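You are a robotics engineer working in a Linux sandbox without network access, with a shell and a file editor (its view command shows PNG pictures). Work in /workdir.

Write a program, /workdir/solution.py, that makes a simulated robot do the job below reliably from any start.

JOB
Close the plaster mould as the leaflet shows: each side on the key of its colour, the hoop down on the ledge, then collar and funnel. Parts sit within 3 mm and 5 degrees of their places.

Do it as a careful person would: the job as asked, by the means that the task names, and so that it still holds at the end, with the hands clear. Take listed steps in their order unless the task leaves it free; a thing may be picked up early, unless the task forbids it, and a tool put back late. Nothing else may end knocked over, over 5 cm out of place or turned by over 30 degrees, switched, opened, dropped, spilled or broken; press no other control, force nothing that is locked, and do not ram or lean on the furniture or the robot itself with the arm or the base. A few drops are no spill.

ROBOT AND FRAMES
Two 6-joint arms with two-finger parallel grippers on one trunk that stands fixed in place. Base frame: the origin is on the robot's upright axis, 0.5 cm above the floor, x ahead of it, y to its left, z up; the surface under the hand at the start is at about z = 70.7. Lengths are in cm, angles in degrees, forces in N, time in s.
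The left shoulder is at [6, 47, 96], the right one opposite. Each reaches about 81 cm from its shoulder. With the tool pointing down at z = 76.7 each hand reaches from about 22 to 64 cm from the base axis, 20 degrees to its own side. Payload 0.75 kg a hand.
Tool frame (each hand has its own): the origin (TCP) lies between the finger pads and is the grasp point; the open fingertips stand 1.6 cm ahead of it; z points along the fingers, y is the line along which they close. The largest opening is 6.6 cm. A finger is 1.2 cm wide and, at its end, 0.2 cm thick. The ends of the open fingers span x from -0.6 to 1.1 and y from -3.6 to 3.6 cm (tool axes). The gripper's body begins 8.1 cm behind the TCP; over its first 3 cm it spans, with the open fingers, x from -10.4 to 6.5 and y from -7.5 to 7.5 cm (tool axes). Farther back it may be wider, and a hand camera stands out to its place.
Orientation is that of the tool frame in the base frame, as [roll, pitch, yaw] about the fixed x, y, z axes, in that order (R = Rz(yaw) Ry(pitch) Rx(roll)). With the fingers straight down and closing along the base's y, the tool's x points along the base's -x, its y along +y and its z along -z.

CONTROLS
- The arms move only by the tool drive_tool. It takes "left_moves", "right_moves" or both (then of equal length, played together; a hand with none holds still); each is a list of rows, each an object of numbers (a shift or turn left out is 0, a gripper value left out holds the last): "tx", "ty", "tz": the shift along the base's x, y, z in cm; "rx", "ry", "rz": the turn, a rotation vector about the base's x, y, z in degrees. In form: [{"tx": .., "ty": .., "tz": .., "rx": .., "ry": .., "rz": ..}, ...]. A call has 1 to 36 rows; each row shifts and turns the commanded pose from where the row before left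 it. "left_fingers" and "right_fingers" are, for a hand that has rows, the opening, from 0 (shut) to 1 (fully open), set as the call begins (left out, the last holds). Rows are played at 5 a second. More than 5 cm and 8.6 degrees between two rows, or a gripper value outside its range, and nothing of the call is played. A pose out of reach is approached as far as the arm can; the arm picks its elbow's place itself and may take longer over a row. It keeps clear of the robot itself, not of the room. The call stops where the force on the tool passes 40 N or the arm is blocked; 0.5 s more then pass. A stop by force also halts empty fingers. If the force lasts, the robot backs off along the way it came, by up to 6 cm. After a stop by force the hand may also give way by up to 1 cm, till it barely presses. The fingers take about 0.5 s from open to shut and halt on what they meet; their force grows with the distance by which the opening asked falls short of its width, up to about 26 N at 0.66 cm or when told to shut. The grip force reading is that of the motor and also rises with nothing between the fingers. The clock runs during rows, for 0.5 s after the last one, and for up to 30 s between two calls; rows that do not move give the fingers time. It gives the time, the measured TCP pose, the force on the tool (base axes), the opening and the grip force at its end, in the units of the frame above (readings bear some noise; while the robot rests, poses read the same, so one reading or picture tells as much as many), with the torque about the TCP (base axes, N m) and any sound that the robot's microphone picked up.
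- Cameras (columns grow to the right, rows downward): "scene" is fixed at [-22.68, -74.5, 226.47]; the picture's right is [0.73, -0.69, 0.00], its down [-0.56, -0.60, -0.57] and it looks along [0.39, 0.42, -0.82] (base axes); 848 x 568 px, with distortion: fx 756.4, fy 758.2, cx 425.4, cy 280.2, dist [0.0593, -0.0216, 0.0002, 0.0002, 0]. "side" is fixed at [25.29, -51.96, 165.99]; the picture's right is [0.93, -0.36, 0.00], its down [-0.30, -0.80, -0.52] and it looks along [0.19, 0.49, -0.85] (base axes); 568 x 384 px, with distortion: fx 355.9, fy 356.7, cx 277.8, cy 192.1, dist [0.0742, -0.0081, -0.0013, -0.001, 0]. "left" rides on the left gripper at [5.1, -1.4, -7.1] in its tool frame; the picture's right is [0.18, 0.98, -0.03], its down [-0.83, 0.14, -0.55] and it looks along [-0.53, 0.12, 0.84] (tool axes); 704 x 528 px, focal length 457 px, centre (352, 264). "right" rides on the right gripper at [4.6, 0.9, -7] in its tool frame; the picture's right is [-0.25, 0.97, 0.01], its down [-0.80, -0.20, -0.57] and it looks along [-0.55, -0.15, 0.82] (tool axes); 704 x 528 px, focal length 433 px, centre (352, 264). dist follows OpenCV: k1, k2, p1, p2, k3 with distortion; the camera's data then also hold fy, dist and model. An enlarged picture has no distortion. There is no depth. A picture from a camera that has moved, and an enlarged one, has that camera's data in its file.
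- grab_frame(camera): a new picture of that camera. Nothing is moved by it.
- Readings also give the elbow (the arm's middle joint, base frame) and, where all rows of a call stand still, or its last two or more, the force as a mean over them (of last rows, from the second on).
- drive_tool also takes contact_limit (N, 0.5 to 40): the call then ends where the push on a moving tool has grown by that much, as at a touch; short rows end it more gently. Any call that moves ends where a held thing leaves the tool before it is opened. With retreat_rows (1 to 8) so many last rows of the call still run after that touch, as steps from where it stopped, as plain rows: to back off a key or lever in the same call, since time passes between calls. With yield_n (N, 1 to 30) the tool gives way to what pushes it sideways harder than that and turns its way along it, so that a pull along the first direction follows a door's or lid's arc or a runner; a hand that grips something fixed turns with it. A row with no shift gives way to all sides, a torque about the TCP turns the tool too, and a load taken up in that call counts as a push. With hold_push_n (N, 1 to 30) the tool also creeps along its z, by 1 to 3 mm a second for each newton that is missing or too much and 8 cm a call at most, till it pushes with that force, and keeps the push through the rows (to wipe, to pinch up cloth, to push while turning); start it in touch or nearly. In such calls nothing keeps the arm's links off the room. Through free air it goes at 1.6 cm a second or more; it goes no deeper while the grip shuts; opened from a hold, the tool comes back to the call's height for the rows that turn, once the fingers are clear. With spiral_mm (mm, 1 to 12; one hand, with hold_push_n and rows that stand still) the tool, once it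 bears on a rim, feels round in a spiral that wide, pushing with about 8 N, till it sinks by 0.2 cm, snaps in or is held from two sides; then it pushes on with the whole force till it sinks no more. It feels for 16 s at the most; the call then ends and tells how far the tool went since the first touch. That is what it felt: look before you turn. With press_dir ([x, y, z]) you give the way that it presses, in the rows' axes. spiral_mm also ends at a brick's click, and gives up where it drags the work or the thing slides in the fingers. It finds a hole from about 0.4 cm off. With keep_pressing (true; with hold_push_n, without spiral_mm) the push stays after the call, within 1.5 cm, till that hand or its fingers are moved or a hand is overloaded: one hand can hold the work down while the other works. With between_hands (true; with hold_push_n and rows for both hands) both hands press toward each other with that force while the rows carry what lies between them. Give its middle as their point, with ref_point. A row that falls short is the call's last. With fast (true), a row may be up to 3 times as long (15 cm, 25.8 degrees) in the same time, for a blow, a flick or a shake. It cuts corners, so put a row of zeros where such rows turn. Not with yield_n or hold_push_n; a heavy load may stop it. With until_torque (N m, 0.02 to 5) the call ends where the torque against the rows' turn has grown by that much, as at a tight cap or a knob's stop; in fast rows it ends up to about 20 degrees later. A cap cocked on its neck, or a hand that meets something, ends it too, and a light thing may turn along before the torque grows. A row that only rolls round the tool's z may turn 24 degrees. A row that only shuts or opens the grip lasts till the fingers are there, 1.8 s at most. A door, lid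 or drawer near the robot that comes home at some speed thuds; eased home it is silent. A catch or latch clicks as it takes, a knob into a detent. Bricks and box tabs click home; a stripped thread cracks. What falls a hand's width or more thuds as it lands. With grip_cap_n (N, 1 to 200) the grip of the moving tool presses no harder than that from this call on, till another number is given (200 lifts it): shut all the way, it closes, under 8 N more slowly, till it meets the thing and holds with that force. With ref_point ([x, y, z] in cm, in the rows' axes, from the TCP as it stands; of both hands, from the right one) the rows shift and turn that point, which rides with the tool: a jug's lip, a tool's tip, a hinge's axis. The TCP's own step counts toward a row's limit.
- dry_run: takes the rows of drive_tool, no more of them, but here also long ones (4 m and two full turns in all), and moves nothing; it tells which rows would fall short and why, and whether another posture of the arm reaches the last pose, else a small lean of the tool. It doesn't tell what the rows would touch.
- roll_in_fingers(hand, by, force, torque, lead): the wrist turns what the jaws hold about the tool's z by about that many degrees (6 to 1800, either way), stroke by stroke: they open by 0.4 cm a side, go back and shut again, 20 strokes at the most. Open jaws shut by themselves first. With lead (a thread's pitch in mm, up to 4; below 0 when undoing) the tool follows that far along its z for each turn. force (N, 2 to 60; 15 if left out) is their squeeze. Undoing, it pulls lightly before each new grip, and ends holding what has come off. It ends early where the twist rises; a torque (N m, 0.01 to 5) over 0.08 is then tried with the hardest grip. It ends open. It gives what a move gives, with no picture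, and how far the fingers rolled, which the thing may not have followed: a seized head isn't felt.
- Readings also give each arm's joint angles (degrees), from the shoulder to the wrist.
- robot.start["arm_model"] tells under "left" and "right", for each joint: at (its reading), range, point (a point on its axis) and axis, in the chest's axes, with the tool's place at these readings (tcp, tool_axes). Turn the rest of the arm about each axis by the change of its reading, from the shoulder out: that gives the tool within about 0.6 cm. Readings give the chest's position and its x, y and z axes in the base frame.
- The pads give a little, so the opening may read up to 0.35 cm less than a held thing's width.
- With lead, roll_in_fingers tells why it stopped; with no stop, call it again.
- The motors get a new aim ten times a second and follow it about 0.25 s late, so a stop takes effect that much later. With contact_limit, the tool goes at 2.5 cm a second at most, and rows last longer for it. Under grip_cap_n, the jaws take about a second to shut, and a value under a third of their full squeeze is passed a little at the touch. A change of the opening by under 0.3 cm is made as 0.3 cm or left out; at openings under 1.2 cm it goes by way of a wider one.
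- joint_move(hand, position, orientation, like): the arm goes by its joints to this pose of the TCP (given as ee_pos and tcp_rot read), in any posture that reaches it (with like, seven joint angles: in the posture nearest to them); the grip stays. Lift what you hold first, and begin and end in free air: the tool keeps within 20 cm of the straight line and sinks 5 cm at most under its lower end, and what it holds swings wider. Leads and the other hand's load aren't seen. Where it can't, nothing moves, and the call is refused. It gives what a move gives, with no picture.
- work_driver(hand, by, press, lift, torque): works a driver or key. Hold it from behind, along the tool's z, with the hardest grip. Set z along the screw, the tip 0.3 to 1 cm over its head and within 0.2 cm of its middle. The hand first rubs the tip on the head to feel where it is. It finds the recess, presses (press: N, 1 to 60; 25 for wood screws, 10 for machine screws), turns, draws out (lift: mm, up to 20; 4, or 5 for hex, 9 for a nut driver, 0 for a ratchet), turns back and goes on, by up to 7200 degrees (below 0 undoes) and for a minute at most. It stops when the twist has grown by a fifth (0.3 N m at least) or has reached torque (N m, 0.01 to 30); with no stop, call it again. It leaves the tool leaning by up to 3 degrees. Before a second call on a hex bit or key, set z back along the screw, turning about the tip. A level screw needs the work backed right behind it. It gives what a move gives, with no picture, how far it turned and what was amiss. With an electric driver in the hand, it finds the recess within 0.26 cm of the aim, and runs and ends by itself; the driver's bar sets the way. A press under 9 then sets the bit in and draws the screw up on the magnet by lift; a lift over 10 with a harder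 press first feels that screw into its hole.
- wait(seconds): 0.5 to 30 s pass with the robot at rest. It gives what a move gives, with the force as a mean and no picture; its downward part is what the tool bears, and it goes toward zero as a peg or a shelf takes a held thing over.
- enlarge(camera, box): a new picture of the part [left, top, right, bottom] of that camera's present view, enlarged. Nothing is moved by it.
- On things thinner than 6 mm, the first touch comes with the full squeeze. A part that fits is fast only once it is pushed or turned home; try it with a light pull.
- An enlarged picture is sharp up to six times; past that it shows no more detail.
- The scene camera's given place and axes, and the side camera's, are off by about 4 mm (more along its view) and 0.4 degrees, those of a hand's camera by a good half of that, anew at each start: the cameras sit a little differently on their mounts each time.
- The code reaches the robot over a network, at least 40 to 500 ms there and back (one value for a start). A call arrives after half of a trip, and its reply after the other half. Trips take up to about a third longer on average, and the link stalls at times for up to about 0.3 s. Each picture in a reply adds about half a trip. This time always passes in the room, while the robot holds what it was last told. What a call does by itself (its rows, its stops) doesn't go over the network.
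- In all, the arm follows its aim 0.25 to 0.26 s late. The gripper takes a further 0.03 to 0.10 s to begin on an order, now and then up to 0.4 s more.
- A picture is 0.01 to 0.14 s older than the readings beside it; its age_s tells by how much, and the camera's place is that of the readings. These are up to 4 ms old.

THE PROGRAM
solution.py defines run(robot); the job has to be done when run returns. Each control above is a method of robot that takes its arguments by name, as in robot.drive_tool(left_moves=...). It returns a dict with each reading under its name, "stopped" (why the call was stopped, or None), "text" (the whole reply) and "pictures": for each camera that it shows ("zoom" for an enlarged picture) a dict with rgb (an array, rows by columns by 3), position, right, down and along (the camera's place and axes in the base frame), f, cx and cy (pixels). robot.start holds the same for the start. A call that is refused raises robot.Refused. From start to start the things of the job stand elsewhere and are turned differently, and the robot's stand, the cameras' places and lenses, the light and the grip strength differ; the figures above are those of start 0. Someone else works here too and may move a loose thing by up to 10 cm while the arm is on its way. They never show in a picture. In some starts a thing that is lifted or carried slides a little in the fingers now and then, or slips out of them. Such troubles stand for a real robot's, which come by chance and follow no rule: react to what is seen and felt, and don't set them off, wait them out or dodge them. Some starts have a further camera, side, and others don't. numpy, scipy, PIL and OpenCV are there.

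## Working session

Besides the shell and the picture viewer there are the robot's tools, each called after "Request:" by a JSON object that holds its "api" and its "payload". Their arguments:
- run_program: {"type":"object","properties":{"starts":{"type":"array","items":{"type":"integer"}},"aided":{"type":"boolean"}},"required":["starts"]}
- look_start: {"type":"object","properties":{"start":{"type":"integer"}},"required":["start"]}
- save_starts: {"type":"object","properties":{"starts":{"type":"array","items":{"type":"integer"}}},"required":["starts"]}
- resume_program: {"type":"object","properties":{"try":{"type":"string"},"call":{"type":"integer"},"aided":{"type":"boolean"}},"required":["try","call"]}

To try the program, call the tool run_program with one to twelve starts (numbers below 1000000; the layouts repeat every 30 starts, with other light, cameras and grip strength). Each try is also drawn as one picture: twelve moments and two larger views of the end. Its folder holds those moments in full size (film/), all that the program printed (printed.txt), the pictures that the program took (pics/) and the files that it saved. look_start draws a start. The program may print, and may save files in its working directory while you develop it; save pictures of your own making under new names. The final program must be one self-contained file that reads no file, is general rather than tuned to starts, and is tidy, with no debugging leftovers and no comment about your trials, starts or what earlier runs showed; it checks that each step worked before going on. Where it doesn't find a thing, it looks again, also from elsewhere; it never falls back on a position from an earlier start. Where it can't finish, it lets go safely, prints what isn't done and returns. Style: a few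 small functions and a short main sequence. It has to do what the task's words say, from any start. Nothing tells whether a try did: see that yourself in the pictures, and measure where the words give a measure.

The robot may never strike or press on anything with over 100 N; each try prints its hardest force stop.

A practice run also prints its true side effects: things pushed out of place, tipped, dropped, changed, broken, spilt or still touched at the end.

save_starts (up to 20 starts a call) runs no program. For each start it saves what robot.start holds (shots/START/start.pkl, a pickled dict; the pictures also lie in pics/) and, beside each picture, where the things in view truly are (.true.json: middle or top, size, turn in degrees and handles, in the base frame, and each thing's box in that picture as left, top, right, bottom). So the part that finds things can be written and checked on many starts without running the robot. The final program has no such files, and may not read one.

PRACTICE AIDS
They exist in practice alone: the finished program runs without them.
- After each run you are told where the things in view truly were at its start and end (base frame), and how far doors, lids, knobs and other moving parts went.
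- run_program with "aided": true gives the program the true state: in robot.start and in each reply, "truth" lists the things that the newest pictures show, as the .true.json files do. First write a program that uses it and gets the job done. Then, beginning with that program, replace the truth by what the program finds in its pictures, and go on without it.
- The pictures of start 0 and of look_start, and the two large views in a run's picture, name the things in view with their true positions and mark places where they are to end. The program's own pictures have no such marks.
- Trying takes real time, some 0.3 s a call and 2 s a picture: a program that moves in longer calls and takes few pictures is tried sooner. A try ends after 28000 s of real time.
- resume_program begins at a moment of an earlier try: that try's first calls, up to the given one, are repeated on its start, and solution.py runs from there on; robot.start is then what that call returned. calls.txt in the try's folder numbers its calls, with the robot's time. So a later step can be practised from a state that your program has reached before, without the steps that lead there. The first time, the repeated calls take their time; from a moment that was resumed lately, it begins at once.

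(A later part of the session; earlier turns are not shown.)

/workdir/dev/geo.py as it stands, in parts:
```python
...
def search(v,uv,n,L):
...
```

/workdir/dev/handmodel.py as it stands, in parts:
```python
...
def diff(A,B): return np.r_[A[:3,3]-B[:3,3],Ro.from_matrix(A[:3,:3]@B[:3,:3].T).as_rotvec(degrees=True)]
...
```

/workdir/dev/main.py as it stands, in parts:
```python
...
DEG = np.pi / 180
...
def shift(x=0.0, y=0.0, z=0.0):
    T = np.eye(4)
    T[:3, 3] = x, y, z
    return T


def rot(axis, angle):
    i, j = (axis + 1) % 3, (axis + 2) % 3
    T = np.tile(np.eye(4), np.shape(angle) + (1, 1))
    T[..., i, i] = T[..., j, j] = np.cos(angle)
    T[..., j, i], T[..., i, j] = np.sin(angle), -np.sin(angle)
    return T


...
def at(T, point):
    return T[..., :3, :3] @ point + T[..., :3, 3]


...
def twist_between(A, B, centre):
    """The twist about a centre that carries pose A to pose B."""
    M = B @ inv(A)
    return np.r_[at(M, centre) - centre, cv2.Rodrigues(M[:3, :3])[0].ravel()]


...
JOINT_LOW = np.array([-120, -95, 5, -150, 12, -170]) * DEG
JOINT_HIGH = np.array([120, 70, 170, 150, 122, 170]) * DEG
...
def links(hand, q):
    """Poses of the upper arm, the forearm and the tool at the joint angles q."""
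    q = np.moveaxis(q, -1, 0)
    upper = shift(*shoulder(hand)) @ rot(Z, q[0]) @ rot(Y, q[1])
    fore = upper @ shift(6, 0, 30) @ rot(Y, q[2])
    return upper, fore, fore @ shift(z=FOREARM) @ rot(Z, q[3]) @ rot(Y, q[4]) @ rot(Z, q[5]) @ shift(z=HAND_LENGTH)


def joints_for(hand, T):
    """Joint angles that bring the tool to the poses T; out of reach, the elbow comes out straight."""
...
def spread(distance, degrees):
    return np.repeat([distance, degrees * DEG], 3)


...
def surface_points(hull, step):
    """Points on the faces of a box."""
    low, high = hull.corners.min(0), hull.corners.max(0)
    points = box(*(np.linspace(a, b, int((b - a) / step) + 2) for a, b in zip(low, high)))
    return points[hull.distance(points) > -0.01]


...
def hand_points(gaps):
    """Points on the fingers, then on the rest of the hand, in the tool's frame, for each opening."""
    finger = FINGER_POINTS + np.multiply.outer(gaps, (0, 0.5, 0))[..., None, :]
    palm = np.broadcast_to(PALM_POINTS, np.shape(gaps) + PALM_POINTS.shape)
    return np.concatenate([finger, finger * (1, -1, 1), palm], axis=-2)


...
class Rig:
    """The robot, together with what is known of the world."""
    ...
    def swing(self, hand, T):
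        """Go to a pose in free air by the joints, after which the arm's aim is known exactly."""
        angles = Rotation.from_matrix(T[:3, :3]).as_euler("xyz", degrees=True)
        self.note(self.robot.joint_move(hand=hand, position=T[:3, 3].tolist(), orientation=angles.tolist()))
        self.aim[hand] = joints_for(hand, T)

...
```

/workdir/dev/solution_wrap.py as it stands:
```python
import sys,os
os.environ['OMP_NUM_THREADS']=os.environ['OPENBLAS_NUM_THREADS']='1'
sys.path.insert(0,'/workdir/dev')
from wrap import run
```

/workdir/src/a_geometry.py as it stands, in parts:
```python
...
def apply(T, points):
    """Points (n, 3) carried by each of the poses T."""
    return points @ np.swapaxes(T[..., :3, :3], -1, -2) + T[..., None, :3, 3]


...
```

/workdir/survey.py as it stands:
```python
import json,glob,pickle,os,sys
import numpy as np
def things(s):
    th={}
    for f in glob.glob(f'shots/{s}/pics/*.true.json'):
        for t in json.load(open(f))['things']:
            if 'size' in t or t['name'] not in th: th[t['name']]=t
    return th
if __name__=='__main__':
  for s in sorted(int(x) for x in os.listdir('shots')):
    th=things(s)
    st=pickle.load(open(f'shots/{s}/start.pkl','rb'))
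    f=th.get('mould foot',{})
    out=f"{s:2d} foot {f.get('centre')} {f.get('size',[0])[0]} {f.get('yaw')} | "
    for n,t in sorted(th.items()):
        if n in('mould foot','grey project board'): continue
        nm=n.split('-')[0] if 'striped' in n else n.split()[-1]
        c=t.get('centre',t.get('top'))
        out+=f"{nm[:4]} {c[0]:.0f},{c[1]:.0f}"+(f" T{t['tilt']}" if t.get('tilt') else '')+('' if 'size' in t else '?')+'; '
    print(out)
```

View /workdir/start0/pics/000_scene.png

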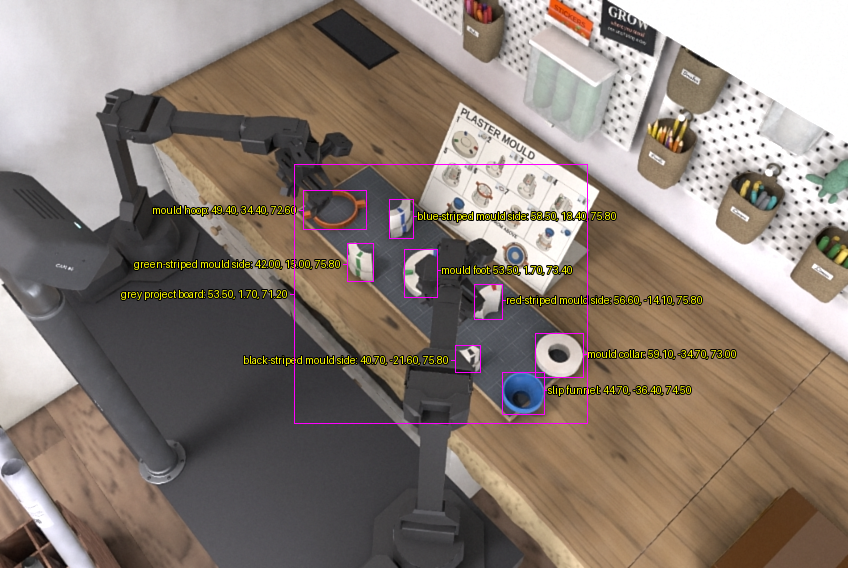

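```bash
cd /workdir && cat dev/dbg.py dev/t_plan.py dev/t_why.py; python - <<'P'
import pickle
s=pickle.load(open('shots/0/start.pkl','rb'))
print([k for k in s]); print(s['text'][:3000])
P
```

```text
import numpy as np, cv2
import main as M
from main import *
np.set_printoptions(suppress=True,precision=2,linewidth=200)
NAMES={**{n:n+'-striped mould side' for n in SIDES},'hoop':'mould hoop','collar':'mould collar','funnel':'slip funnel','foot':'mould foot'}
def overlay(world,view,hulls=False):
    im=np.clip(view.image*225,0,255).astype(np.uint8).copy(); C=world.camera(view)
    for n in world.anchors:
        e=world.outline(view,n)
        for u in view.pixels(local(C,apply(world.pose_of(n),SHAPES[n].edges[e]*world.scale))):
            cv2.circle(im,tuple(int(x) for x in np.round(u*16)),14,(255,0,255),-1,cv2.LINE_AA,4)
    if hulls:
        for h,p in view.postures.items():
            for hull,T in world.hulls(h,p)[:2 if h==view.camera else 99]:
                s=local(C,apply(T,hull.corners))
                if s[:,2].min()>.1: cv2.polylines(im,[cv2.convexHull(view.pixels(s).astype(np.int32))],True,(0,255,0),1)
    return im
def errors(world,truth,names=None):
    out=''
    if 'foot' not in world.anchors or 'mould foot' not in truth: return 'no foot'
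    d0=world.middle('foot')-truth['mould foot']['centre']
    for n in names or NAMES:
        t=truth.get(NAMES[n])
        if n not in world.anchors: out+=f' {n}:MISSING'; continue
        if t is None or 'size' not in t: out+=f' {n}:?'; continue
        T=world.pose_of(n); d=world.middle(n)-t['centre']-(0 if n=='foot' else d0)
        tilt=np.degrees(np.arccos(np.clip(T[2,2],-1,1)))-t['tilt']; yaw=(np.degrees(np.arctan2(T[1,0],T[0,0]))-t['yaw']+180)%360-180
        if n=='hoop': yaw=yaw%180-90
        if n in('collar','funnel') or t['tilt']>30: yaw=0
        out+=f' {n[:4]}:{norm(d):.2f}/{tilt:.0f}/{yaw:.0f}'
    return out
def trace(name,fmt):
    f=getattr(M,name)
    def g(*a,**k):
        r=f(*a,**k); s=fmt(a,r)
        if s: print(name,s)
        return r
    setattr(M,name,g)
def unpack(p): return [View(c,{**m,'rgb':cv2.imdecode(j,1)},po,wh) for c,j,m,po,wh in p]
def rundir(s):
    import glob
    return sorted(glob.glob(f'/workdir/runs/*{s}'))[-1]
def load_look(run,n):
    import pickle
    w,name,a,k,p,truth=pickle.load(open(f'{rundir(run)}/dbg/{int(n):03d}.pkl','rb'))
    return pickle.loads(w),name,a,unpack(p),truth
import sys,pickle,time,glob; sys.path.insert(0,'dev'); sys.path.insert(0,'.')
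from dbg import *
from survey import things
def world_of(s):
    th=things(s); w=World(); f=th['mould foot']; w.x[w.slots['scale']]=f['size'][0]/14-1.03
    for n,k in NAMES.items():
        t=th[k]; tilt=t.get('tilt',0); tilt=-93 if tilt==93 else tilt if tilt>30 else 0
        T=rot(Z,(t['yaw']+(90 if n=='hoop' else 0))*DEG)@rot(Y,tilt*DEG); T[:3,3]=t['centre']-w.middle(n,T); w.put(n,T,spread(.1,1))
    w.board=w.pose_of('foot'); w.leaflet=w.board@shift(8 if s==20 else 0)
    w.postures={h:Posture(np.array([0,-.5,2,0,1,0.]),6.6) for h in HANDS}
    return w
def desc(g):
    G=g.pose; return 'L%.0f/C%.0f/w%.1f'%(np.degrees(np.arccos(-G[2,2])),np.degrees(np.arcsin(min(1,abs(G[2,1])))),g.width)
if __name__=='__main__':
  for s in map(int,sys.argv[1:]):
    w=world_of(s); out=f'{s}:'; t0=time.time()
    for n in ORDER:
        P=Planner(w,n); out+=f' |{n[:4]}'
        if s==0: out+=f'({len(P.grips.cost)})'
        for k in range(4):
            try: p=P.plan_taking()
            except Setback: out+=' FAIL'; break
            out+=(f' {p.cost:.1f}' if k==0 else '')+f' {p.hand[0]}{desc(p.grip).replace("/C0","").split("/w")[0]}'+('' if p.kind=='seat' else '>'+p.kind.upper())
            if p.kind=='seat': break
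            w.postures[p.hand]=Posture(w.joints(p.hand,p.target@p.grip.pose),p.grip.width)
            w.put(n,p.target,spread(.1,1),p.hand if p.kind=='air' else None)
        w.put(n,seat(w,n),spread(.1,1))
    print(out,'%.0fs'%(time.time()-t0),flush=True)
import sys,pickle; sys.path.insert(0,'dev'); sys.path.insert(0,'.')
from t_plan import *
def why(w,n):
    P=Planner(w,n); G=P.grips; P.survey_detours(); spots,from_spot,air,takers,from_air=P.detours
    print(n,'grips',len(G.cost),'spots',len(spots),np.isfinite(from_spot).sum(),'seat',{h:np.isfinite(P.to_seat(h,G)[2]).sum() for h in HANDS})
    for h in HANDS:
        c=P.costs(h,G,w.pose_of(n)[None])[0]; tools=w.pose_of(n)@G.pose; q=w.joints(h,tools); st=strain(q)
        room=clearance(w,apply(tools,hand_points(G.opening)),n); k=len(PALM_POINTS); fr=room[:,:-k].min(1); pr=room[:,-k:].min(1)
        free=(fr>-.2)&(pr>0)
        print(' ',h,'ok',np.isfinite(c).sum(),'free',free.sum())
        for i in thin(np.flatnonzero(free&(q[:,2]>20*DEG)),12): print('    ',desc(some(G,i)),(q[i]/DEG).round(0),'%.1f %.1f'%(fr[i],pr[i]),c[i].round(1))
if __name__=='__main__':
  for a in sys.argv[1:]:
    s,n=a.split(':'); w=world_of(int(s))
    for k in ORDER[:ORDER.index(n)]: w.put(k,seat(w,k),spread(.1,1))
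    why(w,n)
    if n=='hoop':
        G=make_grips(n,1.0)
        for h in HANDS:
            tools=seat(w,n)@G.pose; q=w.joints(h,tools); room=clearance(w,apply(tools,hand_points(G.opening)),n).min(1)
            for i in np.argsort(-q[:,2])[:4]: print(h,desc(some(G,i)),(q[i]/DEG).round(),room[i])
['stopped', 'text', 'time', 'left_ee_pos', 'left_tcp_rot', 'left_ft_force', 'left_torque', 'left_finger_gap', 'left_gripper_force', 'left_joint angles', 'left_elbow', 'right_ee_pos', 'right_tcp_rot', 'right_ft_force', 'right_torque', 'right_finger_gap', 'right_gripper_force', 'right_joint angles', 'right_elbow', 'chest position', 'chest axes', 'pictures', 'arm_model']
time: 0.0
left_ee_pos: [31.08, 16.93, 104.41]
left_tcp_rot: [179.0, -0.8, 179.8]
left_ft_force: [-0.7, 0.1, -0.6]
left_torque: [0.02, 0.0, -0.02]
left_finger_gap: 6.6
left_gripper_force: 0.1
left_joint angles: [50.1, 7.1, 0.0, 84.2, 0.0, 90.0, 49.9]
left_elbow: [12.2, 39.58, 124.99]
right_ee_pos: [36.81, -19.67, 98.95]
right_tcp_rot: [-179.1, -0.9, -179.9]
right_ft_force: [0.0, -0.6, -0.7]
right_torque: [0.0, 0.01, -0.04]
right_finger_gap: 6.6
right_gripper_force: 0.1
right_joint angles: [41.6, 12.1, 0.0, 87.9, 0.0, 81.4, 41.4]
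right_elbow: [15.0, -38.99, 124.1]
chest position: [0.01, -0.01, 96.0]
chest axes: [[1.0, -0.0004, 0.0], [0.0004, 1.0, 0.0], [0.0, 0.0, 1.0]]
```

```bash
cd /workdir && cat > solution.py <<'P'
import sys,os
sys.path.insert(0,'/workdir/dev')
from main import *
def row(A,B): return dict(zip(("tx","ty","tz","rx","ry","rz"),(twist_between(A,B,A[:3,3])/spread(1,1)).tolist()))
def run(robot):
    rig=Rig(robot)
    D=rot(Y,np.pi)
    T0=shift(35,-15,100)@D
    rig.swing('right',T0)
    for x in (10,20,26):
        T1=shift(x,-15,100)@D
        r=robot.dry_run(right_moves=[row(T0,T1)]+[{'tz':-2}]*20)
        print({k:v for k,v in r.items() if k!='pictures'})
P
```

```text
(no output)
```

Request:
{"api": "run_program", "payload": {"starts": [56]}}

```text
start 56: the program ran to its end; ended at 2 s after 4 calls; force stops 0; side effects: none; picture: runs/018_start56/film.png
truly, at the start (base frame, cm): red-striped mould side middle [61.3, 4.3, 76.5], turned 99.0 degrees; blue-striped mould side middle [46.6, -18.7, 76.5], turned -10.0 degrees; green-striped mould side middle [37.8, 10.8, 73.3], turned -61.0 degrees; black-striped mould side middle [61.9, -22.5, 76.5], turned -170.0 degrees; mould hoop middle [57.3, 27.7, 73.3], turned 131.0 degrees; mould collar middle [58.5, -34.1, 73.7], turned -127.0 degrees; slip funnel middle [47.1, -44.2, 75.2], turned -5.0 degrees; mould foot middle [56.4, -9.1, 74.1], turned -95.0 degrees; grey project board middle [56.4, -9.1, 71.9], turned -95.0 degrees
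truly, at the end (base frame, cm): red-striped mould side middle [61.3, 4.3, 76.5], turned 99.0 degrees; blue-striped mould side middle [46.6, -18.7, 76.5], turned -10.0 degrees; green-striped mould side middle [37.8, 10.8, 73.3], turned -61.0 degrees; black-striped mould side middle [61.9, -22.5, 76.5], turned -170.0 degrees; mould hoop middle [57.3, 27.7, 73.3], turned 131.0 degrees; mould collar middle [58.5, -34.1, 73.7], turned -127.0 degrees; slip funnel middle [47.1, -44.2, 75.2], turned -5.0 degrees; mould foot middle [56.4, -9.1, 74.1], turned -95.0 degrees; grey project board middle [56.4, -9.1, 71.9], turned -95.0 degrees; middle desk unit top drawer middle [51.3, -8.2, 60.5], slid to 0.0 (shut 0.0, open 31.3)
truly, parts that move: middle desk unit top drawer slides from 0 (shut) to 313 (open) mm: 0 at the start, 0 to 0 on the way, 0 at the end
{'stopped': None, 'text': "right hand would fall short: row 9, 10, 11, 12, 13, 14, 15, 16, 17, 18, 19, 20, 21 (row 9: the arm would meet the robot's body; short by 1.3 cm and 0.0 degrees; no clear posture reaches the last pose from here)", 'right hand would fall short': "row 9, 10, 11, 12, 13, 14, 15, 16, 17, 18, 19, 20, 21 (row 9: the arm would meet the robot's body; short by 1.3 cm and 0.0 degrees; no clear posture reaches the last pose from here)"}
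{'stopped': None, 'text': "right hand would fall short: row 12, 13, 14, 15, 16, 17, 18, 19, 20, 21 (row 12: the arm would meet the robot's body; short by 1.5 cm and 0.0 degrees; no clear posture reaches the last pose from here; it does with the tool turned by [-11.0, 11.0, 0.0] degrees about the base axes)", 'right hand would fall short': "row 12, 13, 14, 15, 16, 17, 18, 19, 20, 21 (row 12: the arm would meet the robot's body; short by 1.5 cm and 0.0 degrees; no clear posture reaches the last pose from here; it does with the tool turned by [-11.0, 11.0, 0.0] degrees about the base axes)"}
{'stopped': None, 'text': 'every row is in reach', 'every row is in reach': ''}
```

```bash
cd /workdir && cat > solution.py <<'P'
import sys,os,re,pickle
sys.path.insert(0,'/workdir/dev')
from main import *
def row(A,B): return dict(zip(("tx","ty","tz","rx","ry","rz"),(twist_between(A,B,A[:3,3])/spread(1,1)).tolist()))
def run(robot):
    rig=Rig(robot); rng=np.random.default_rng(int(robot.start['left_ee_pos'][0]*100))
    D=rot(Y,np.pi); h='right'
    rig.swing('left',shift(45,50,105)@D)
    T0=shift(35,-15,100)@D
    rig.swing(h,T0); q0=joints_for(h,T0); out=[]
    while len(out)<260:
        tilt=rng.uniform(20,95)*DEG if len(out)>40 else rng.uniform(0,20)*DEG
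        T=shift(rng.uniform(28,44) if len(out)>40 else rng.uniform(14,30),rng.uniform(-50,25),70)@rot(Z,rng.uniform(-100,100)*DEG)@rot(Y,np.pi-tilt)@rot(Z,rng.uniform(-np.pi,np.pi))
        zs=np.arange(24,-0.1,-1.0); P=np.array([shift(z=z)@T for z in zs]); q=joints_for(h,P)
        if (q<JOINT_LOW).any() or (q>JOINT_HIGH).any() or q[:,2].min()<25*DEG or np.abs(np.diff(q,axis=0)).max()>20*DEG: continue
        if at(T,np.array([0,0,-20.]))[0]>30: continue
        way=list(links(h,np.linspace(q0,q[0],11))[2])+list(P[1:])
        try: r=robot.dry_run(right_moves=[row(a,b) for a,b in zip(way,way[1:])])
        except robot.Refused as e: continue
        out.append((np.array(way),r['text']))
    pickle.dump(out,open('probe.pkl','wb'))
P
```

```text
(no output)
```

Request:
{"api": "run_program", "payload": {"starts": [56,49,55]}}

```text
start 56: the program ran to its end; ended at 79 s after 262 calls; force stops 0; side effects: none; picture: runs/019_start56/film.png
truly, at the start (base frame, cm): red-striped mould side middle [61.3, 4.3, 76.5], turned 99.0 degrees; blue-striped mould side middle [46.6, -18.7, 76.5], turned -10.0 degrees; green-striped mould side middle [37.8, 10.8, 73.3], turned -61.0 degrees; black-striped mould side middle [61.9, -22.5, 76.5], turned -170.0 degrees; mould hoop middle [57.3, 27.7, 73.3], turned 131.0 degrees; mould collar middle [58.5, -34.1, 73.7], turned -127.0 degrees; slip funnel middle [47.1, -44.2, 75.2], turned -5.0 degrees; mould foot middle [56.4, -9.1, 74.1], turned -95.0 degrees; grey project board middle [56.4, -9.1, 71.9], turned -95.0 degrees
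truly, at the end (base frame, cm): red-striped mould side middle [61.3, 4.3, 76.5], turned 99.0 degrees; blue-striped mould side middle [46.6, -18.7, 76.5], turned -10.0 degrees; green-striped mould side middle [37.8, 10.8, 73.3], turned -61.0 degrees; black-striped mould side middle [61.9, -22.5, 76.5], turned -170.0 degrees; mould hoop middle [57.3, 27.7, 73.3], turned 131.0 degrees; mould collar middle [58.5, -34.1, 73.7], turned -127.0 degrees; slip funnel middle [47.1, -44.2, 75.2], turned -5.0 degrees; mould foot middle [56.4, -9.1, 74.1], turned -95.0 degrees; grey project board middle [56.4, -9.1, 71.9], turned -95.0 degrees
truly, parts that move: middle desk unit top drawer slides from 0 (shut) to 313 (open) mm: 0 at the start, 0 to 0 on the way, 0 at the end

start 49: the program ran to its end; ended at 48 s after 262 calls; force stops 0; side effects: none; picture: runs/019_start49/film.png
truly, at the start (base frame, cm): red-striped mould side middle [50.0, -11.2, 76.4], turned -63.0 degrees; blue-striped mould side middle [40.6, 0.1, 73.3], turned 82.0 degrees; green-striped mould side middle [51.7, -17.7, 76.4], turned 150.0 degrees; black-striped mould side middle [50.2, 18.9, 76.4], turned 94.0 degrees; mould hoop middle [53.8, 37.6, 73.3], turned 128.0 degrees; mould collar middle [63.6, -18.3, 73.7], turned -100.0 degrees; slip funnel middle [53.6, -31.1, 75.2], turned -176.0 degrees; mould foot middle [58.7, 3.7, 74.0], turned -88.0 degrees; grey project board middle [58.7, 3.7, 71.9], turned -88.0 degrees
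truly, at the end (base frame, cm): red-striped mould side middle [50.0, -11.2, 76.4], turned -63.0 degrees; blue-striped mould side middle [40.6, 0.1, 73.3], turned 82.0 degrees; green-striped mould side middle [51.7, -17.7, 76.4], turned 150.0 degrees; black-striped mould side middle [50.2, 18.9, 76.4], turned 94.0 degrees; mould hoop middle [53.8, 37.6, 73.3], turned 128.0 degrees; mould collar middle [63.6, -18.3, 73.7], turned -100.0 degrees; slip funnel middle [53.6, -31.1, 75.2], turned -176.0 degrees; mould foot middle [58.7, 3.7, 74.0], turned -88.0 degrees; grey project board middle [58.7, 3.7, 71.9], turned -88.0 degrees

start 55: the program ran to its end; ended at 56 s after 262 calls; force stops 0; side effects: none; picture: runs/019_start55/film.png
truly, at the start (base frame, cm): red-striped mould side middle [52.0, 14.9, 76.3], turned 118.0 degrees; blue-striped mould side middle [41.2, 13.8, 76.3], turned 162.0 degrees; green-striped mould side middle [36.6, -8.9, 76.3], turned -124.0 degrees; black-striped mould side middle [53.8, -41.7, 73.0], turned -88.0 degrees; mould hoop middle [40.3, 37.7, 73.2], turned -161.0 degrees; mould collar middle [51.6, -21.7, 73.6], turned -176.0 degrees; slip funnel middle [32.8, -32.3, 74.6], turned -85.0 degrees; mould foot middle [47.8, 2.4, 73.9], turned -87.0 degrees; grey project board middle [47.8, 2.4, 71.8], turned -87.0 degrees; middle desk unit top drawer middle [37.2, 2.4, 60.4], slid to 5.5 (shut 0.0, open 31.3)
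truly, at the end (base frame, cm): red-striped mould side middle [52.0, 14.9, 76.3], turned 118.0 degrees; blue-striped mould side middle [41.2, 13.8, 76.3], turned 162.0 degrees; green-striped mould side middle [36.6, -8.9, 76.3], turned -124.0 degrees; black-striped mould side middle [53.8, -41.7, 73.0], turned -88.0 degrees; mould hoop middle [40.3, 37.7, 73.2], turned -161.0 degrees; mould collar middle [51.6, -21.7, 73.6], turned -176.0 degrees; slip funnel middle [32.8, -32.3, 74.6], turned -85.0 degrees; mould foot middle [47.8, 2.4, 73.9], turned -87.0 degrees; grey project board middle [47.8, 2.4, 71.8], turned -87.0 degrees; leaflet middle [72.6, -7.6, 84.6], turned -87.0 degrees; middle desk unit top drawer middle [37.2, 2.4, 60.4], slid to 5.5 (shut 0.0, open 31.3)
truly, parts that move: middle desk unit top drawer slides from 0 (shut) to 313 (open) mm: 55 at the start, 55 to 55 on the way, 55 at the end
```

```bash
cd /workdir && cp dev/solution_wrap.py solution.py && cat > dev/t_body.py <<'P'
import sys,pickle,re,glob,collections; sys.path.insert(0,'dev')
from dbg import *
data=[]
for f in sorted(glob.glob('runs/019*/probe.pkl')):
    for way,t in pickle.load(open(f,'rb')):
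        m=re.search(r'\(row (\d+): ([^;]*); short by ([\d.]+)',t)
        data.append((f[14:16],way,int(m.group(1)) if m else 99,m.group(2) if m else '',float(m.group(3)) if m else 0))
if __name__=='__main__':
  print(collections.Counter((d[0],d[3],d[2]<=10) for d in data))
  for d in data[:41]+data[41:260:4]:
    s,way,r,why,by=d
    if 'body' in why and r>10:
        T=way[r]; q=joints_for('right',T); P=apply(T,hand_points(6.6))
        print(r,by,'tcp',T[:3,3].round(0),'wrist',at(T,np.array([0,0,-20.])).round(1),'x',T[:3,0].round(1),'xmin below 80: %.1f'%P[P[:,2]<80,0].min(initial=99),(q/DEG).round())
P
python dev/t_body.py
```

```text
Counter({('55', '', False): 152, ('56', '', False): 143, ('49', '', False): 139, ('49', "the arm would meet the robot's body", False): 121, ('56', "the arm would meet the robot's body", False): 117, ('55', "the arm would meet the robot's body", False): 108})
30 0.6 tcp [ 27. -28.  74.] wrist [ 26.9 -27.8  94. ] x [0.9 0.4 0. ] xmin below 80: 22.9 [  43.   22.  135.   -2.   21. -160.]
27 1.1 tcp [26. -4. 77.] wrist [22.3 -9.4 95.8] x [0.8 0.5 0.3] xmin below 80: 21.7 [  67.   32.  106.  -11.   23. -137.]
19 0.6 tcp [17.  4. 85.] wrist [ 15.6   4.3 104.9] x [-0.1  1.  -0. ] xmin below 80: 99.0 [ 79.  40.  69.  -5.  72. 164.]
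29 0.7 tcp [28. -7. 75.] wrist [ 27.3 -13.   94.1] x [1.  0.2 0.1] xmin below 80: 24.7 [  58.   34.  108.   20.   24. -152.]
19 0.9 tcp [15. 11. 85.] wrist [ 15.    7.3 104.6] x [-0.9  0.5  0.1] xmin below 80: 99.0 [ 81.  47.  58.   1.  64. 109.]
20 1.1 tcp [ 20. -19.  84.] wrist [ 18.4 -19.6 103.9] x [-1.  -0.3 -0.1] xmin below 80: 99.0 [ 66.   6. 130.  -3.  41.  51.]
22 1.0 tcp [22.  3. 82.] wrist [ 18.3  -2.6 100.9] x [ 0.9 -0.4  0. ] xmin below 80: 20.4 [ 75.  33.  92.  -9.  38. -74.]
21 0.5 tcp [ 22. -22.  83.] wrist [ 21.5 -21.3 103. ] x [ 0.2 -1.   0.1] xmin below 80: 99.0 [ 59.   7. 130.  -4.  45. -37.]
26 0.5 tcp [26.  1. 78.] wrist [22.7  7.3 96.9] x [-0.1 -1.   0.3] xmin below 80: 20.1 [ 73.  58.  52. -13.  85. -12.]
26 0.5 tcp [24. -7. 78.] wrist [21.9 -6.1 97.9] x [-0.8 -0.6 -0.1] xmin below 80: 19.5 [69. 33. 98. -9. 48. 37.]
19 0.5 tcp [15.  7. 85.] wrist [ 14.3   9.2 104.9] x [-0.5  0.9 -0.1] xmin below 80: 99.0 [ 82.  52.  48.  -2.  86. 142.]
19 0.9 tcp [15. 14. 85.] wrist [ 11.   10.  104.2] x [-0.9 -0.3 -0.3] xmin below 80: 99.0 [ 85.  53.  46. -12.  68.  71.]
24 0.5 tcp [24. -5. 80.] wrist [ 23.2  -6.  100. ] x [-0.3 -1.  -0. ] xmin below 80: 19.4 [67. 31. 97. -0. 49. -7.]
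19 0.6 tcp [16. -7. 85.] wrist [ 15.5  -8.9 104.9] x [-0.6  0.8  0. ] xmin below 80: 99.0 [ 76.  18. 108.  -2.  49. 128.]
20 1.2 tcp [ 19. -26.  84.] wrist [ 18.5 -21.3 103.4] x [ 0.2 -0.9  0.2] xmin below 80: 99.0 [ 64.   4. 133. -10.  55. -34.]
24 0.9 tcp [23. -6. 80.] wrist [21.6 -9.6 99.6] x [0.7 0.7 0.2] xmin below 80: 20.1 [  67.   26.  107.    0.   35. -161.]
20 1.0 tcp [ 18. -20.  84.] wrist [ 16.9 -16.8 103.7] x [-0.8  0.6 -0.1] xmin below 80: 99.0 [ 70.   9. 125.  -7.  54. 115.]
14 1.0 tcp [ 19. -43.  90.] wrist [ 19.4 -37.7 109.2] x [-0.1 -1.   0.3] xmin below 80: 99.0 [ 35. -28. 151. -14.  68. -41.]
19 0.6 tcp [18.  8. 85.] wrist [ 14.5   9.  104.7] x [1.  0.2 0.1] xmin below 80: 99.0 [  81.   51.   49.   -9.   81. -107.]
19 0.7 tcp [ 17. -18.  85.] wrist [ 13.1 -17.2 104.5] x [0.9 0.3 0.2] xmin below 80: 99.0 [  77.    6.  128.  -18.   48. -106.]
20 0.9 tcp [21.  7. 84.] wrist [ 21.2   5.5 104. ] x [-0.6  0.8  0. ] xmin below 80: 99.0 [ 74.  46.  60.   1.  71. 127.]
20 0.8 tcp [ 18. -23.  84.] wrist [ 18.  -20.6 103.8] x [ 0.9 -0.4  0. ] xmin below 80: 99.0 [ 65.   4. 132.  -3.  51. -90.]
30 0.4 tcp [ 26. -26.  74.] wrist [ 25.1 -26.2  94. ] x [ 0.9 -0.4  0. ] xmin below 80: 21.1 [  47.   22.  136.   -3.   22. -106.]
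19 1.3 tcp [19. -1. 85.] wrist [ 13.8  -3.4 104.1] x [ 0.6 -0.8  0.1] xmin below 80: 99.0 [ 80.  27.  95. -18.  50. -36.]
19 0.9 tcp [18. -9. 85.] wrist [ 16.7 -12.6 104.6] x [ 0.4 -0.9 -0.2] xmin below 80: 99.0 [ 73.  14. 116.   1.  40. -43.]
19 0.8 tcp [ 18. -14.  85.] wrist [ 15.6 -15.3 104.8] x [-0.5  0.8 -0. ] xmin below 80: 99.0 [ 73.   9. 122.  -9.  43. 137.]
19 0.5 tcp [19. -3. 85.] wrist [ 15.6  -7.9 104.1] x [0.5 0.8 0.3] xmin below 80: 99.0 [  76.   21.  106.  -11.   38. -157.]
19 0.7 tcp [ 21. -31.  85.] wrist [ 14.2 -28.5 103.8] x [ 0.3 -0.9  0.2] xmin below 80: 99.0 [ 66. -10. 149. -30.  43. -22.]
19 1.1 tcp [15.  1. 85.] wrist [  9.8   0.8 104.3] x [0.5 0.8 0.1] xmin below 80: 99.0 [  85.   33.   85.  -17.   63. -143.]
24 1.2 tcp [ 36. -33.  80.] wrist [ 17.1 -29.5  84.5] x [ 0.1 -0.4  0.9] xmin below 80: 19.7 [  58.   42.  145. -112.   80.   31.]
28 0.4 tcp [ 36. -21.  76.] wrist [22.9 -7.2 80.1] x [ 0.7  0.7 -0. ] xmin below 80: 17.6 [  67.   59.   92.  -64.   91. -117.]
21 0.8 tcp [ 29. -19.  83.] wrist [ 13.1 -29.8  88. ] x [-0.6  0.7 -0.3] xmin below 80: 19.9 [  68.   33.  152. -149.   80. -108.]
22 0.6 tcp [34. -3. 82.] wrist [ 16.6 -13.1  85.6] x [ 0.4 -0.5  0.8] xmin below 80: 15.1 [  73.   43.  116. -133.   65.   24.]
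28 0.8 tcp [35. -8. 76.] wrist [ 19.1 -17.5  84.4] x [ 0.6 -0.5  0.6] xmin below 80: 15.8 [  66.   44.  122. -140.   54.   40.]
24 0.8 tcp [ 32. -38.  80.] wrist [ 14.5 -37.   89.7] x [0.1 1.  0. ] xmin below 80: 19.3 [  50.   31.  164. -131.   70.  -76.]
20 1.1 tcp [ 28. -19.  84.] wrist [ 12.2 -22.9  95.3] x [-0.4  0.9 -0.2] xmin below 80: 99.0 [  75.   16.  143. -101.   48. -133.]
25 1.0 tcp [ 30. -11.  79.] wrist [23.7 -2.3 95.9] x [ 0.8 -0.4  0.5] xmin below 80: 26.9 [ 68.  42.  86. -28.  73. -70.]
15 0.5 tcp [ 28. -46.  89.] wrist [ 18.3 -62.1  96.7] x [ 0.8 -0.5 -0. ] xmin below 80: 99.0 [-51.   7. 154.  66.  74. 111.]
29 1.2 tcp [ 36. -25.  75.] wrist [ 18.7 -22.5  84.2] x [ 0.4 -0.2  0.9] xmin below 80: 17.7 [  63.   42.  132. -108.   61.    3.]
28 1.2 tcp [ 31. -29.  76.] wrist [ 20.6 -13.1  81.9] x [-0.7 -0.6  0.5] xmin below 80: 19.3 [ 67.  51. 110. -52.  84.  45.]
19 1.2 tcp [ 29. -45.  85.] wrist [ 14.9 -31.4  90.4] x [ 0.4  0.7 -0.7] xmin below 80: 99.0 [  60.   26.  155.  -77.   74. -132.]
21 1.0 tcp [ 32. -33.  83.] wrist [ 14.7 -23.6  87.1] x [-0.4 -0.5 -0.8] xmin below 80: 21.5 [ 70.  35. 139. -81.  79. 136.]
33 0.7 tcp [38.  7. 71.] wrist [22.2  3.3 82.3] x [0.1 0.9 0.4] xmin below 80: 21.2 [  72.   68.   63.  -77.   48. -128.]
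21 1.0 tcp [31.  2. 83.] wrist [13.5 -7.2 87.8] x [ 0.  -0.6 -0.8] xmin below 80: 20.9 [  79.   44.  105. -117.   59.  121.]
24 1.2 tcp [ 36. -16.  80.] wrist [17.9 -9.  85.5] x [-0.4 -0.8 -0.5] xmin below 80: 25.0 [ 73.  47. 106. -79.  78.  90.]
20 0.5 tcp [30. -1. 84.] wrist [12.4 -8.1 88.3] x [-0.1  0.6  0.8] xmin below 80: 16.5 [  81.   42.  108. -113.   64.  -67.]
30 1.2 tcp [ 39. -19.  74.] wrist [ 20.9 -13.5  79.3] x [-0.4 -0.7 -0.6] xmin below 80: 18.0 [ 66.  55. 108. -92.  73. 113.]
19 0.6 tcp [ 32. -26.  85.] wrist [ 14.  -16.8  87.4] x [-0.4 -0.8  0.5] xmin below 80: 20.7 [ 75.  37. 127. -76.  87.  47.]
27 0.4 tcp [31.  2. 77.] wrist [15.4  2.1 90. ] x [-0.6  0.5 -0.7] xmin below 80: 19.5 [ 79.  52.  79. -62.  58. 148.]
25 0.4 tcp [28. -2. 79.] wrist [19.7  3.6 96.4] x [-0.1 -1.   0.2] xmin below 80: 21.8 [ 75.  49.  71. -30.  72.   1.]
26 0.7 tcp [ 29. -48.  78.] wrist [ 27.7 -34.3  92.3] x [ 0.9 -0.3  0.4] xmin below 80: 19.8 [ 30.  23. 142. -53.  52. -75.]
25 0.6 tcp [28. -5. 79.] wrist [21.5  2.8 96. ] x [0.9 0.1 0.3] xmin below 80: 25.1 [  73.   48.   72.  -27.   78. -101.]
29 0.7 tcp [37.  2. 75.] wrist [ 21.2 -10.5  78.7] x [-0.4  0.7  0.6] xmin below 80: 17.3 [  67.   58.  100. -146.   61.  -61.]
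27 0.8 tcp [ 31. -42.  77.] wrist [ 25.7 -33.8  94.4] x [1.  0.  0.3] xmin below 80: 25.9 [ 34.  17. 145. -59.  35. -91.]
```

```bash
cd /workdir && cat > /tmp/t.py <<'P'
import sys; sys.path.insert(0,'dev')
from t_body import *
hit=np.array([shift(z=by)@way[r] for s,way,r,why,by in data if 'body' in why and r>10]); S=np.array([s for s,way,r,why,by in data if 'body' in why and r>10])
free=np.array([way[-1] for s,way,r,why,by in data if not why])
HP=np.vstack([hand_points(6.6)[:-len(PALM_POINTS)]]+[surface_points(h,1) for h in PALM+[HAND_CAMERA]])
def dist(T,xf,zt):
    P=apply(T,HP); a=np.stack([P[...,0]-xf,P[...,2]-zt],-1)
    d=norm(np.maximum(a,0),axis=-1)+np.minimum(a.max(-1),0); return d.min(-1),d.argmin(-1)
far=lambda T: np.abs(at(T,np.array([0,0,-12.]))[:,1]+47)>22
H=hit[far(hit)]
best=min((np.abs(dist(H,x,z)[0]-m).mean(),x,z,m) for x in np.arange(17,23,.5) for z in np.arange(81,86,.5) for m in (0,1))
print(best); _,x,z,m=best
d,i=dist(H,x,z); print(np.percentile(d,[0,5,25,50,75,95,100]),[d[S[far(hit)]==s].mean() for s in set(S)])
for k in np.argsort(-d)[:25]: print(d[k].round(1),HP[i[k]],at(H[k],HP[i[k]]).round(1))
print('free',np.sort(dist(free,x,z)[0])[:10])
H=hit[~far(hit)]; d,i=dist(H,x,z); print('near base')
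for k in np.argsort(-d)[:30]:
    P=apply(H[k],HP); r=norm(P[:,:2]-(6,-47),axis=1)
    print(d[k].round(1),[ (zz,r[(P[:,2]<zz)].min(initial=99).round(1)) for zz in (86,89,92,96)],[(zz,P[(P[:,2]<zz),0].min(initial=99).round(1)) for zz in (86,89)],at(H[k],HP[i[k]]).round(1))
P
python /tmp/t.py | sed 's/np.float64//g'
```

```text
((0.4612583452588997), (17.5), (83.5), 0)
[-2.4  -1.26 -0.4   0.04  0.32  0.68  2.07] [(-0.008739298362399676), (-0.11633049109717787), (-0.07661296594870134)]
2.1 [  2.7  -2.7 -22. ] [19.6 -3.2 82.7]
1.7 [ -2.7   2.7 -22. ] [19.2 -5.2 78.6]
1.3 [  2.7    2.7  -15.54] [17.6 -4.9 84.8]
1.3 [ -2.7  -2.7 -22. ] [18.8  1.3 81.2]
1.1 [ -2.7   -2.7  -18.31] [ 18.3 -17.6  84.3]
1.0 [  2.7    2.7  -16.46] [ 17.6 -12.2  84.5]
0.9 [ -2.7    2.7  -17.38] [ 18.1 -18.3  84.2]
0.9 [ 1.89 -5.54 -3.7 ] [ 18.4 -17.3  83. ]
0.8 [  2.7    2.7  -20.15] [18.  -2.3 84.1]
0.8 [  2.7    2.7  -17.38] [18.3 -2.8 83.5]
0.7 [  2.7    2.7  -17.38] [18.  -0.4 84. ]
0.7 [ 2.24  5.9  -5.  ] [18.2 -3.2 82.8]
0.7 [-1.76  5.54 -3.7 ] [ 18.2 -15.   83.5]
0.7 [ -3.7   7.5 -10. ] [18.2  3.8 77. ]
0.7 [ -2.7    2.7  -16.46] [17.5 -0.9 84.2]
0.6 [-1.4 -5.2 -2.5] [18.1 -4.  83.4]
0.6 [  2.7   -2.7  -18.31] [ 17.8 -17.   84.1]
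0.6 [ 1.89 -5.54 -3.7 ] [18.1  1.6 83.3]
0.6 [-1.76 -5.54 -3.7 ] [17.8  4.6 84. ]
0.6 [-11.3   2.6 -15. ] [18.1 -7.5 81.4]
0.6 [ 1.89  5.54 -3.7 ] [17.7 -5.8 84.1]
0.6 [-0.88 -4.49 -0.8 ] [ 18.1 -11.8  83.3]
0.6 [ 1.89 -5.54 -3.7 ] [17.7  6.3 84. ]
0.6 [  2.7   2.7 -22. ] [18.1  1.7 81.3]
0.5 [  2.7    2.7  -11.85] [17.5 -6.1 84. ]
free [-1.35 -1.06 -1.06 -1.   -0.97 -0.92 -0.92 -0.88 -0.84 -0.84]
near base
5.8 [(86, (99.0)), (89, (99.0)), (92, (9.4)), (96, (8.5))] [(86, (99.0)), (89, (99.0))] [ 16.1 -43.2  89.3]
4.8 [(86, (24.0)), (89, (10.0)), (92, (7.9)), (96, (7.5))] [(86, (29.8)), (89, (15.9))] [ 16.4 -44.9  88.3]
3.8 [(86, (19.8)), (89, (11.0)), (92, (10.3)), (96, (9.8))] [(86, (21.9)), (89, (12.9))] [ 16.6 -41.8  87.3]
3.3 [(86, (14.8)), (89, (10.3)), (92, (9.7)), (96, (9.7))] [(86, (20.0)), (89, (15.4))] [ 19.  -53.1  86.4]
2.9 [(86, (14.6)), (89, (14.4)), (92, (7.1)), (96, (7.0))] [(86, (19.2)), (89, (18.3))] [ 19.2 -53.1  85.9]
2.4 [(86, (13.5)), (89, (10.3)), (92, (10.0)), (96, (10.0))] [(86, (18.3)), (89, (15.4))] [ 18.7 -40.6  85.6]
2.3 [(86, (14.1)), (89, (11.4)), (92, (9.0)), (96, (8.3))] [(86, (18.6)), (89, (14.4))] [ 18.6 -40.8  85.6]
1.7 [(86, (10.8)), (89, (9.7)), (92, (8.8)), (96, (8.8))] [(86, (15.8)), (89, (15.1))] [ 18.2 -47.7  85.1]
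1.2 [(86, (10.6)), (89, (9.2)), (92, (9.2)), (96, (9.2))] [(86, (16.5)), (89, (11.2))] [ 18.1 -48.6  84.6]
0.9 [(86, (13.4)), (89, (10.4)), (92, (10.4)), (96, (10.4))] [(86, (18.4)), (89, (14.4))] [ 18.4 -53.1  77.5]
0.7 [(86, (17.6)), (89, (17.6)), (92, (17.6)), (96, (17.6))] [(86, (16.2)), (89, (15.4))] [ 18.  -30.4  84. ]
0.5 [(86, (11.2)), (89, (10.4)), (92, (10.4)), (96, (10.4))] [(86, (17.1)), (89, (15.0))] [ 18.  -38.9  79.5]
0.5 [(86, (13.9)), (89, (13.7)), (92, (13.6)), (96, (13.5))] [(86, (13.6)), (89, (10.5))] [ 17.6 -37.1  84. ]
0.5 [(86, (17.3)), (89, (17.3)), (92, (17.3)), (96, (17.3))] [(86, (15.5)), (89, (13.6))] [ 17.5 -32.9  84. ]
0.4 [(86, (22.3)), (89, (20.1)), (92, (20.1)), (96, (20.1))] [(86, (12.3)), (89, (11.2))] [ 17.7 -22.5  83.8]
0.4 [(86, (17.3)), (89, (15.7)), (92, (13.9)), (96, (13.9))] [(86, (15.5)), (89, (13.1))] [ 17.4 -32.   83.9]
0.3 [(86, (16.9)), (89, (16.9)), (92, (16.9)), (96, (16.9))] [(86, (13.5)), (89, (13.5))] [ 17.5 -30.1  83.8]
0.3 [(86, (16.8)), (89, (16.1)), (92, (15.5)), (96, (15.5))] [(86, (11.2)), (89, (9.5))] [ 17.1 -32.8  83.8]
0.3 [(86, (23.4)), (89, (20.6)), (92, (19.8)), (96, (19.4))] [(86, (17.1)), (89, (17.0))] [ 17.1 -26.4  83.8]
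0.3 [(86, (18.1)), (89, (18.0)), (92, (18.0)), (96, (18.0))] [(86, (11.1)), (89, (10.2))] [ 17.8 -26.4  83.3]
0.3 [(86, (14.8)), (89, (10.4)), (92, (8.0)), (96, (7.5))] [(86, (17.3)), (89, (11.7))] [ 17.8 -33.3  82. ]
0.3 [(86, (11.8)), (89, (11.8)), (92, (11.8)), (96, (11.8))] [(86, (16.0)), (89, (15.4))] [ 17.8 -47.8  79.8]
0.3 [(86, (18.4)), (89, (16.9)), (92, (16.9)), (96, (16.9))] [(86, (17.5)), (89, (17.5))] [ 17.7 -30.9  83.6]
0.2 [(86, (17.1)), (89, (17.0)), (92, (17.0)), (96, (17.0))] [(86, (15.7)), (89, (15.7))] [ 15.8 -29.9  83.7]
0.2 [(86, (21.8)), (89, (20.5)), (92, (20.5)), (96, (20.5))] [(86, (17.1)), (89, (17.1))] [ 17.6 -24.6  83.7]
0.2 [(86, (15.1)), (89, (15.1)), (92, (15.1)), (96, (15.1))] [(86, (17.4)), (89, (15.8))] [ 17.7 -36.1  83.2]
0.2 [(86, (20.1)), (89, (19.7)), (92, (19.1)), (96, (19.1))] [(86, (12.0)), (89, (11.1))] [ 17.2 -24.5  83.7]
0.2 [(86, (11.5)), (89, (11.5)), (92, (9.6)), (96, (9.5))] [(86, (17.3)), (89, (16.2))] [ 17.7 -44.4  83.4]
0.2 [(86, (16.8)), (89, (16.8)), (92, (16.8)), (96, (16.6))] [(86, (15.3)), (89, (12.8))] [ 17.7 -30.4  83.2]
0.1 [(86, (21.7)), (89, (21.7)), (92, (21.7)), (96, (21.7))] [(86, (17.6)), (89, (17.6))] [ 17.6 -25.5  77.6]
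```

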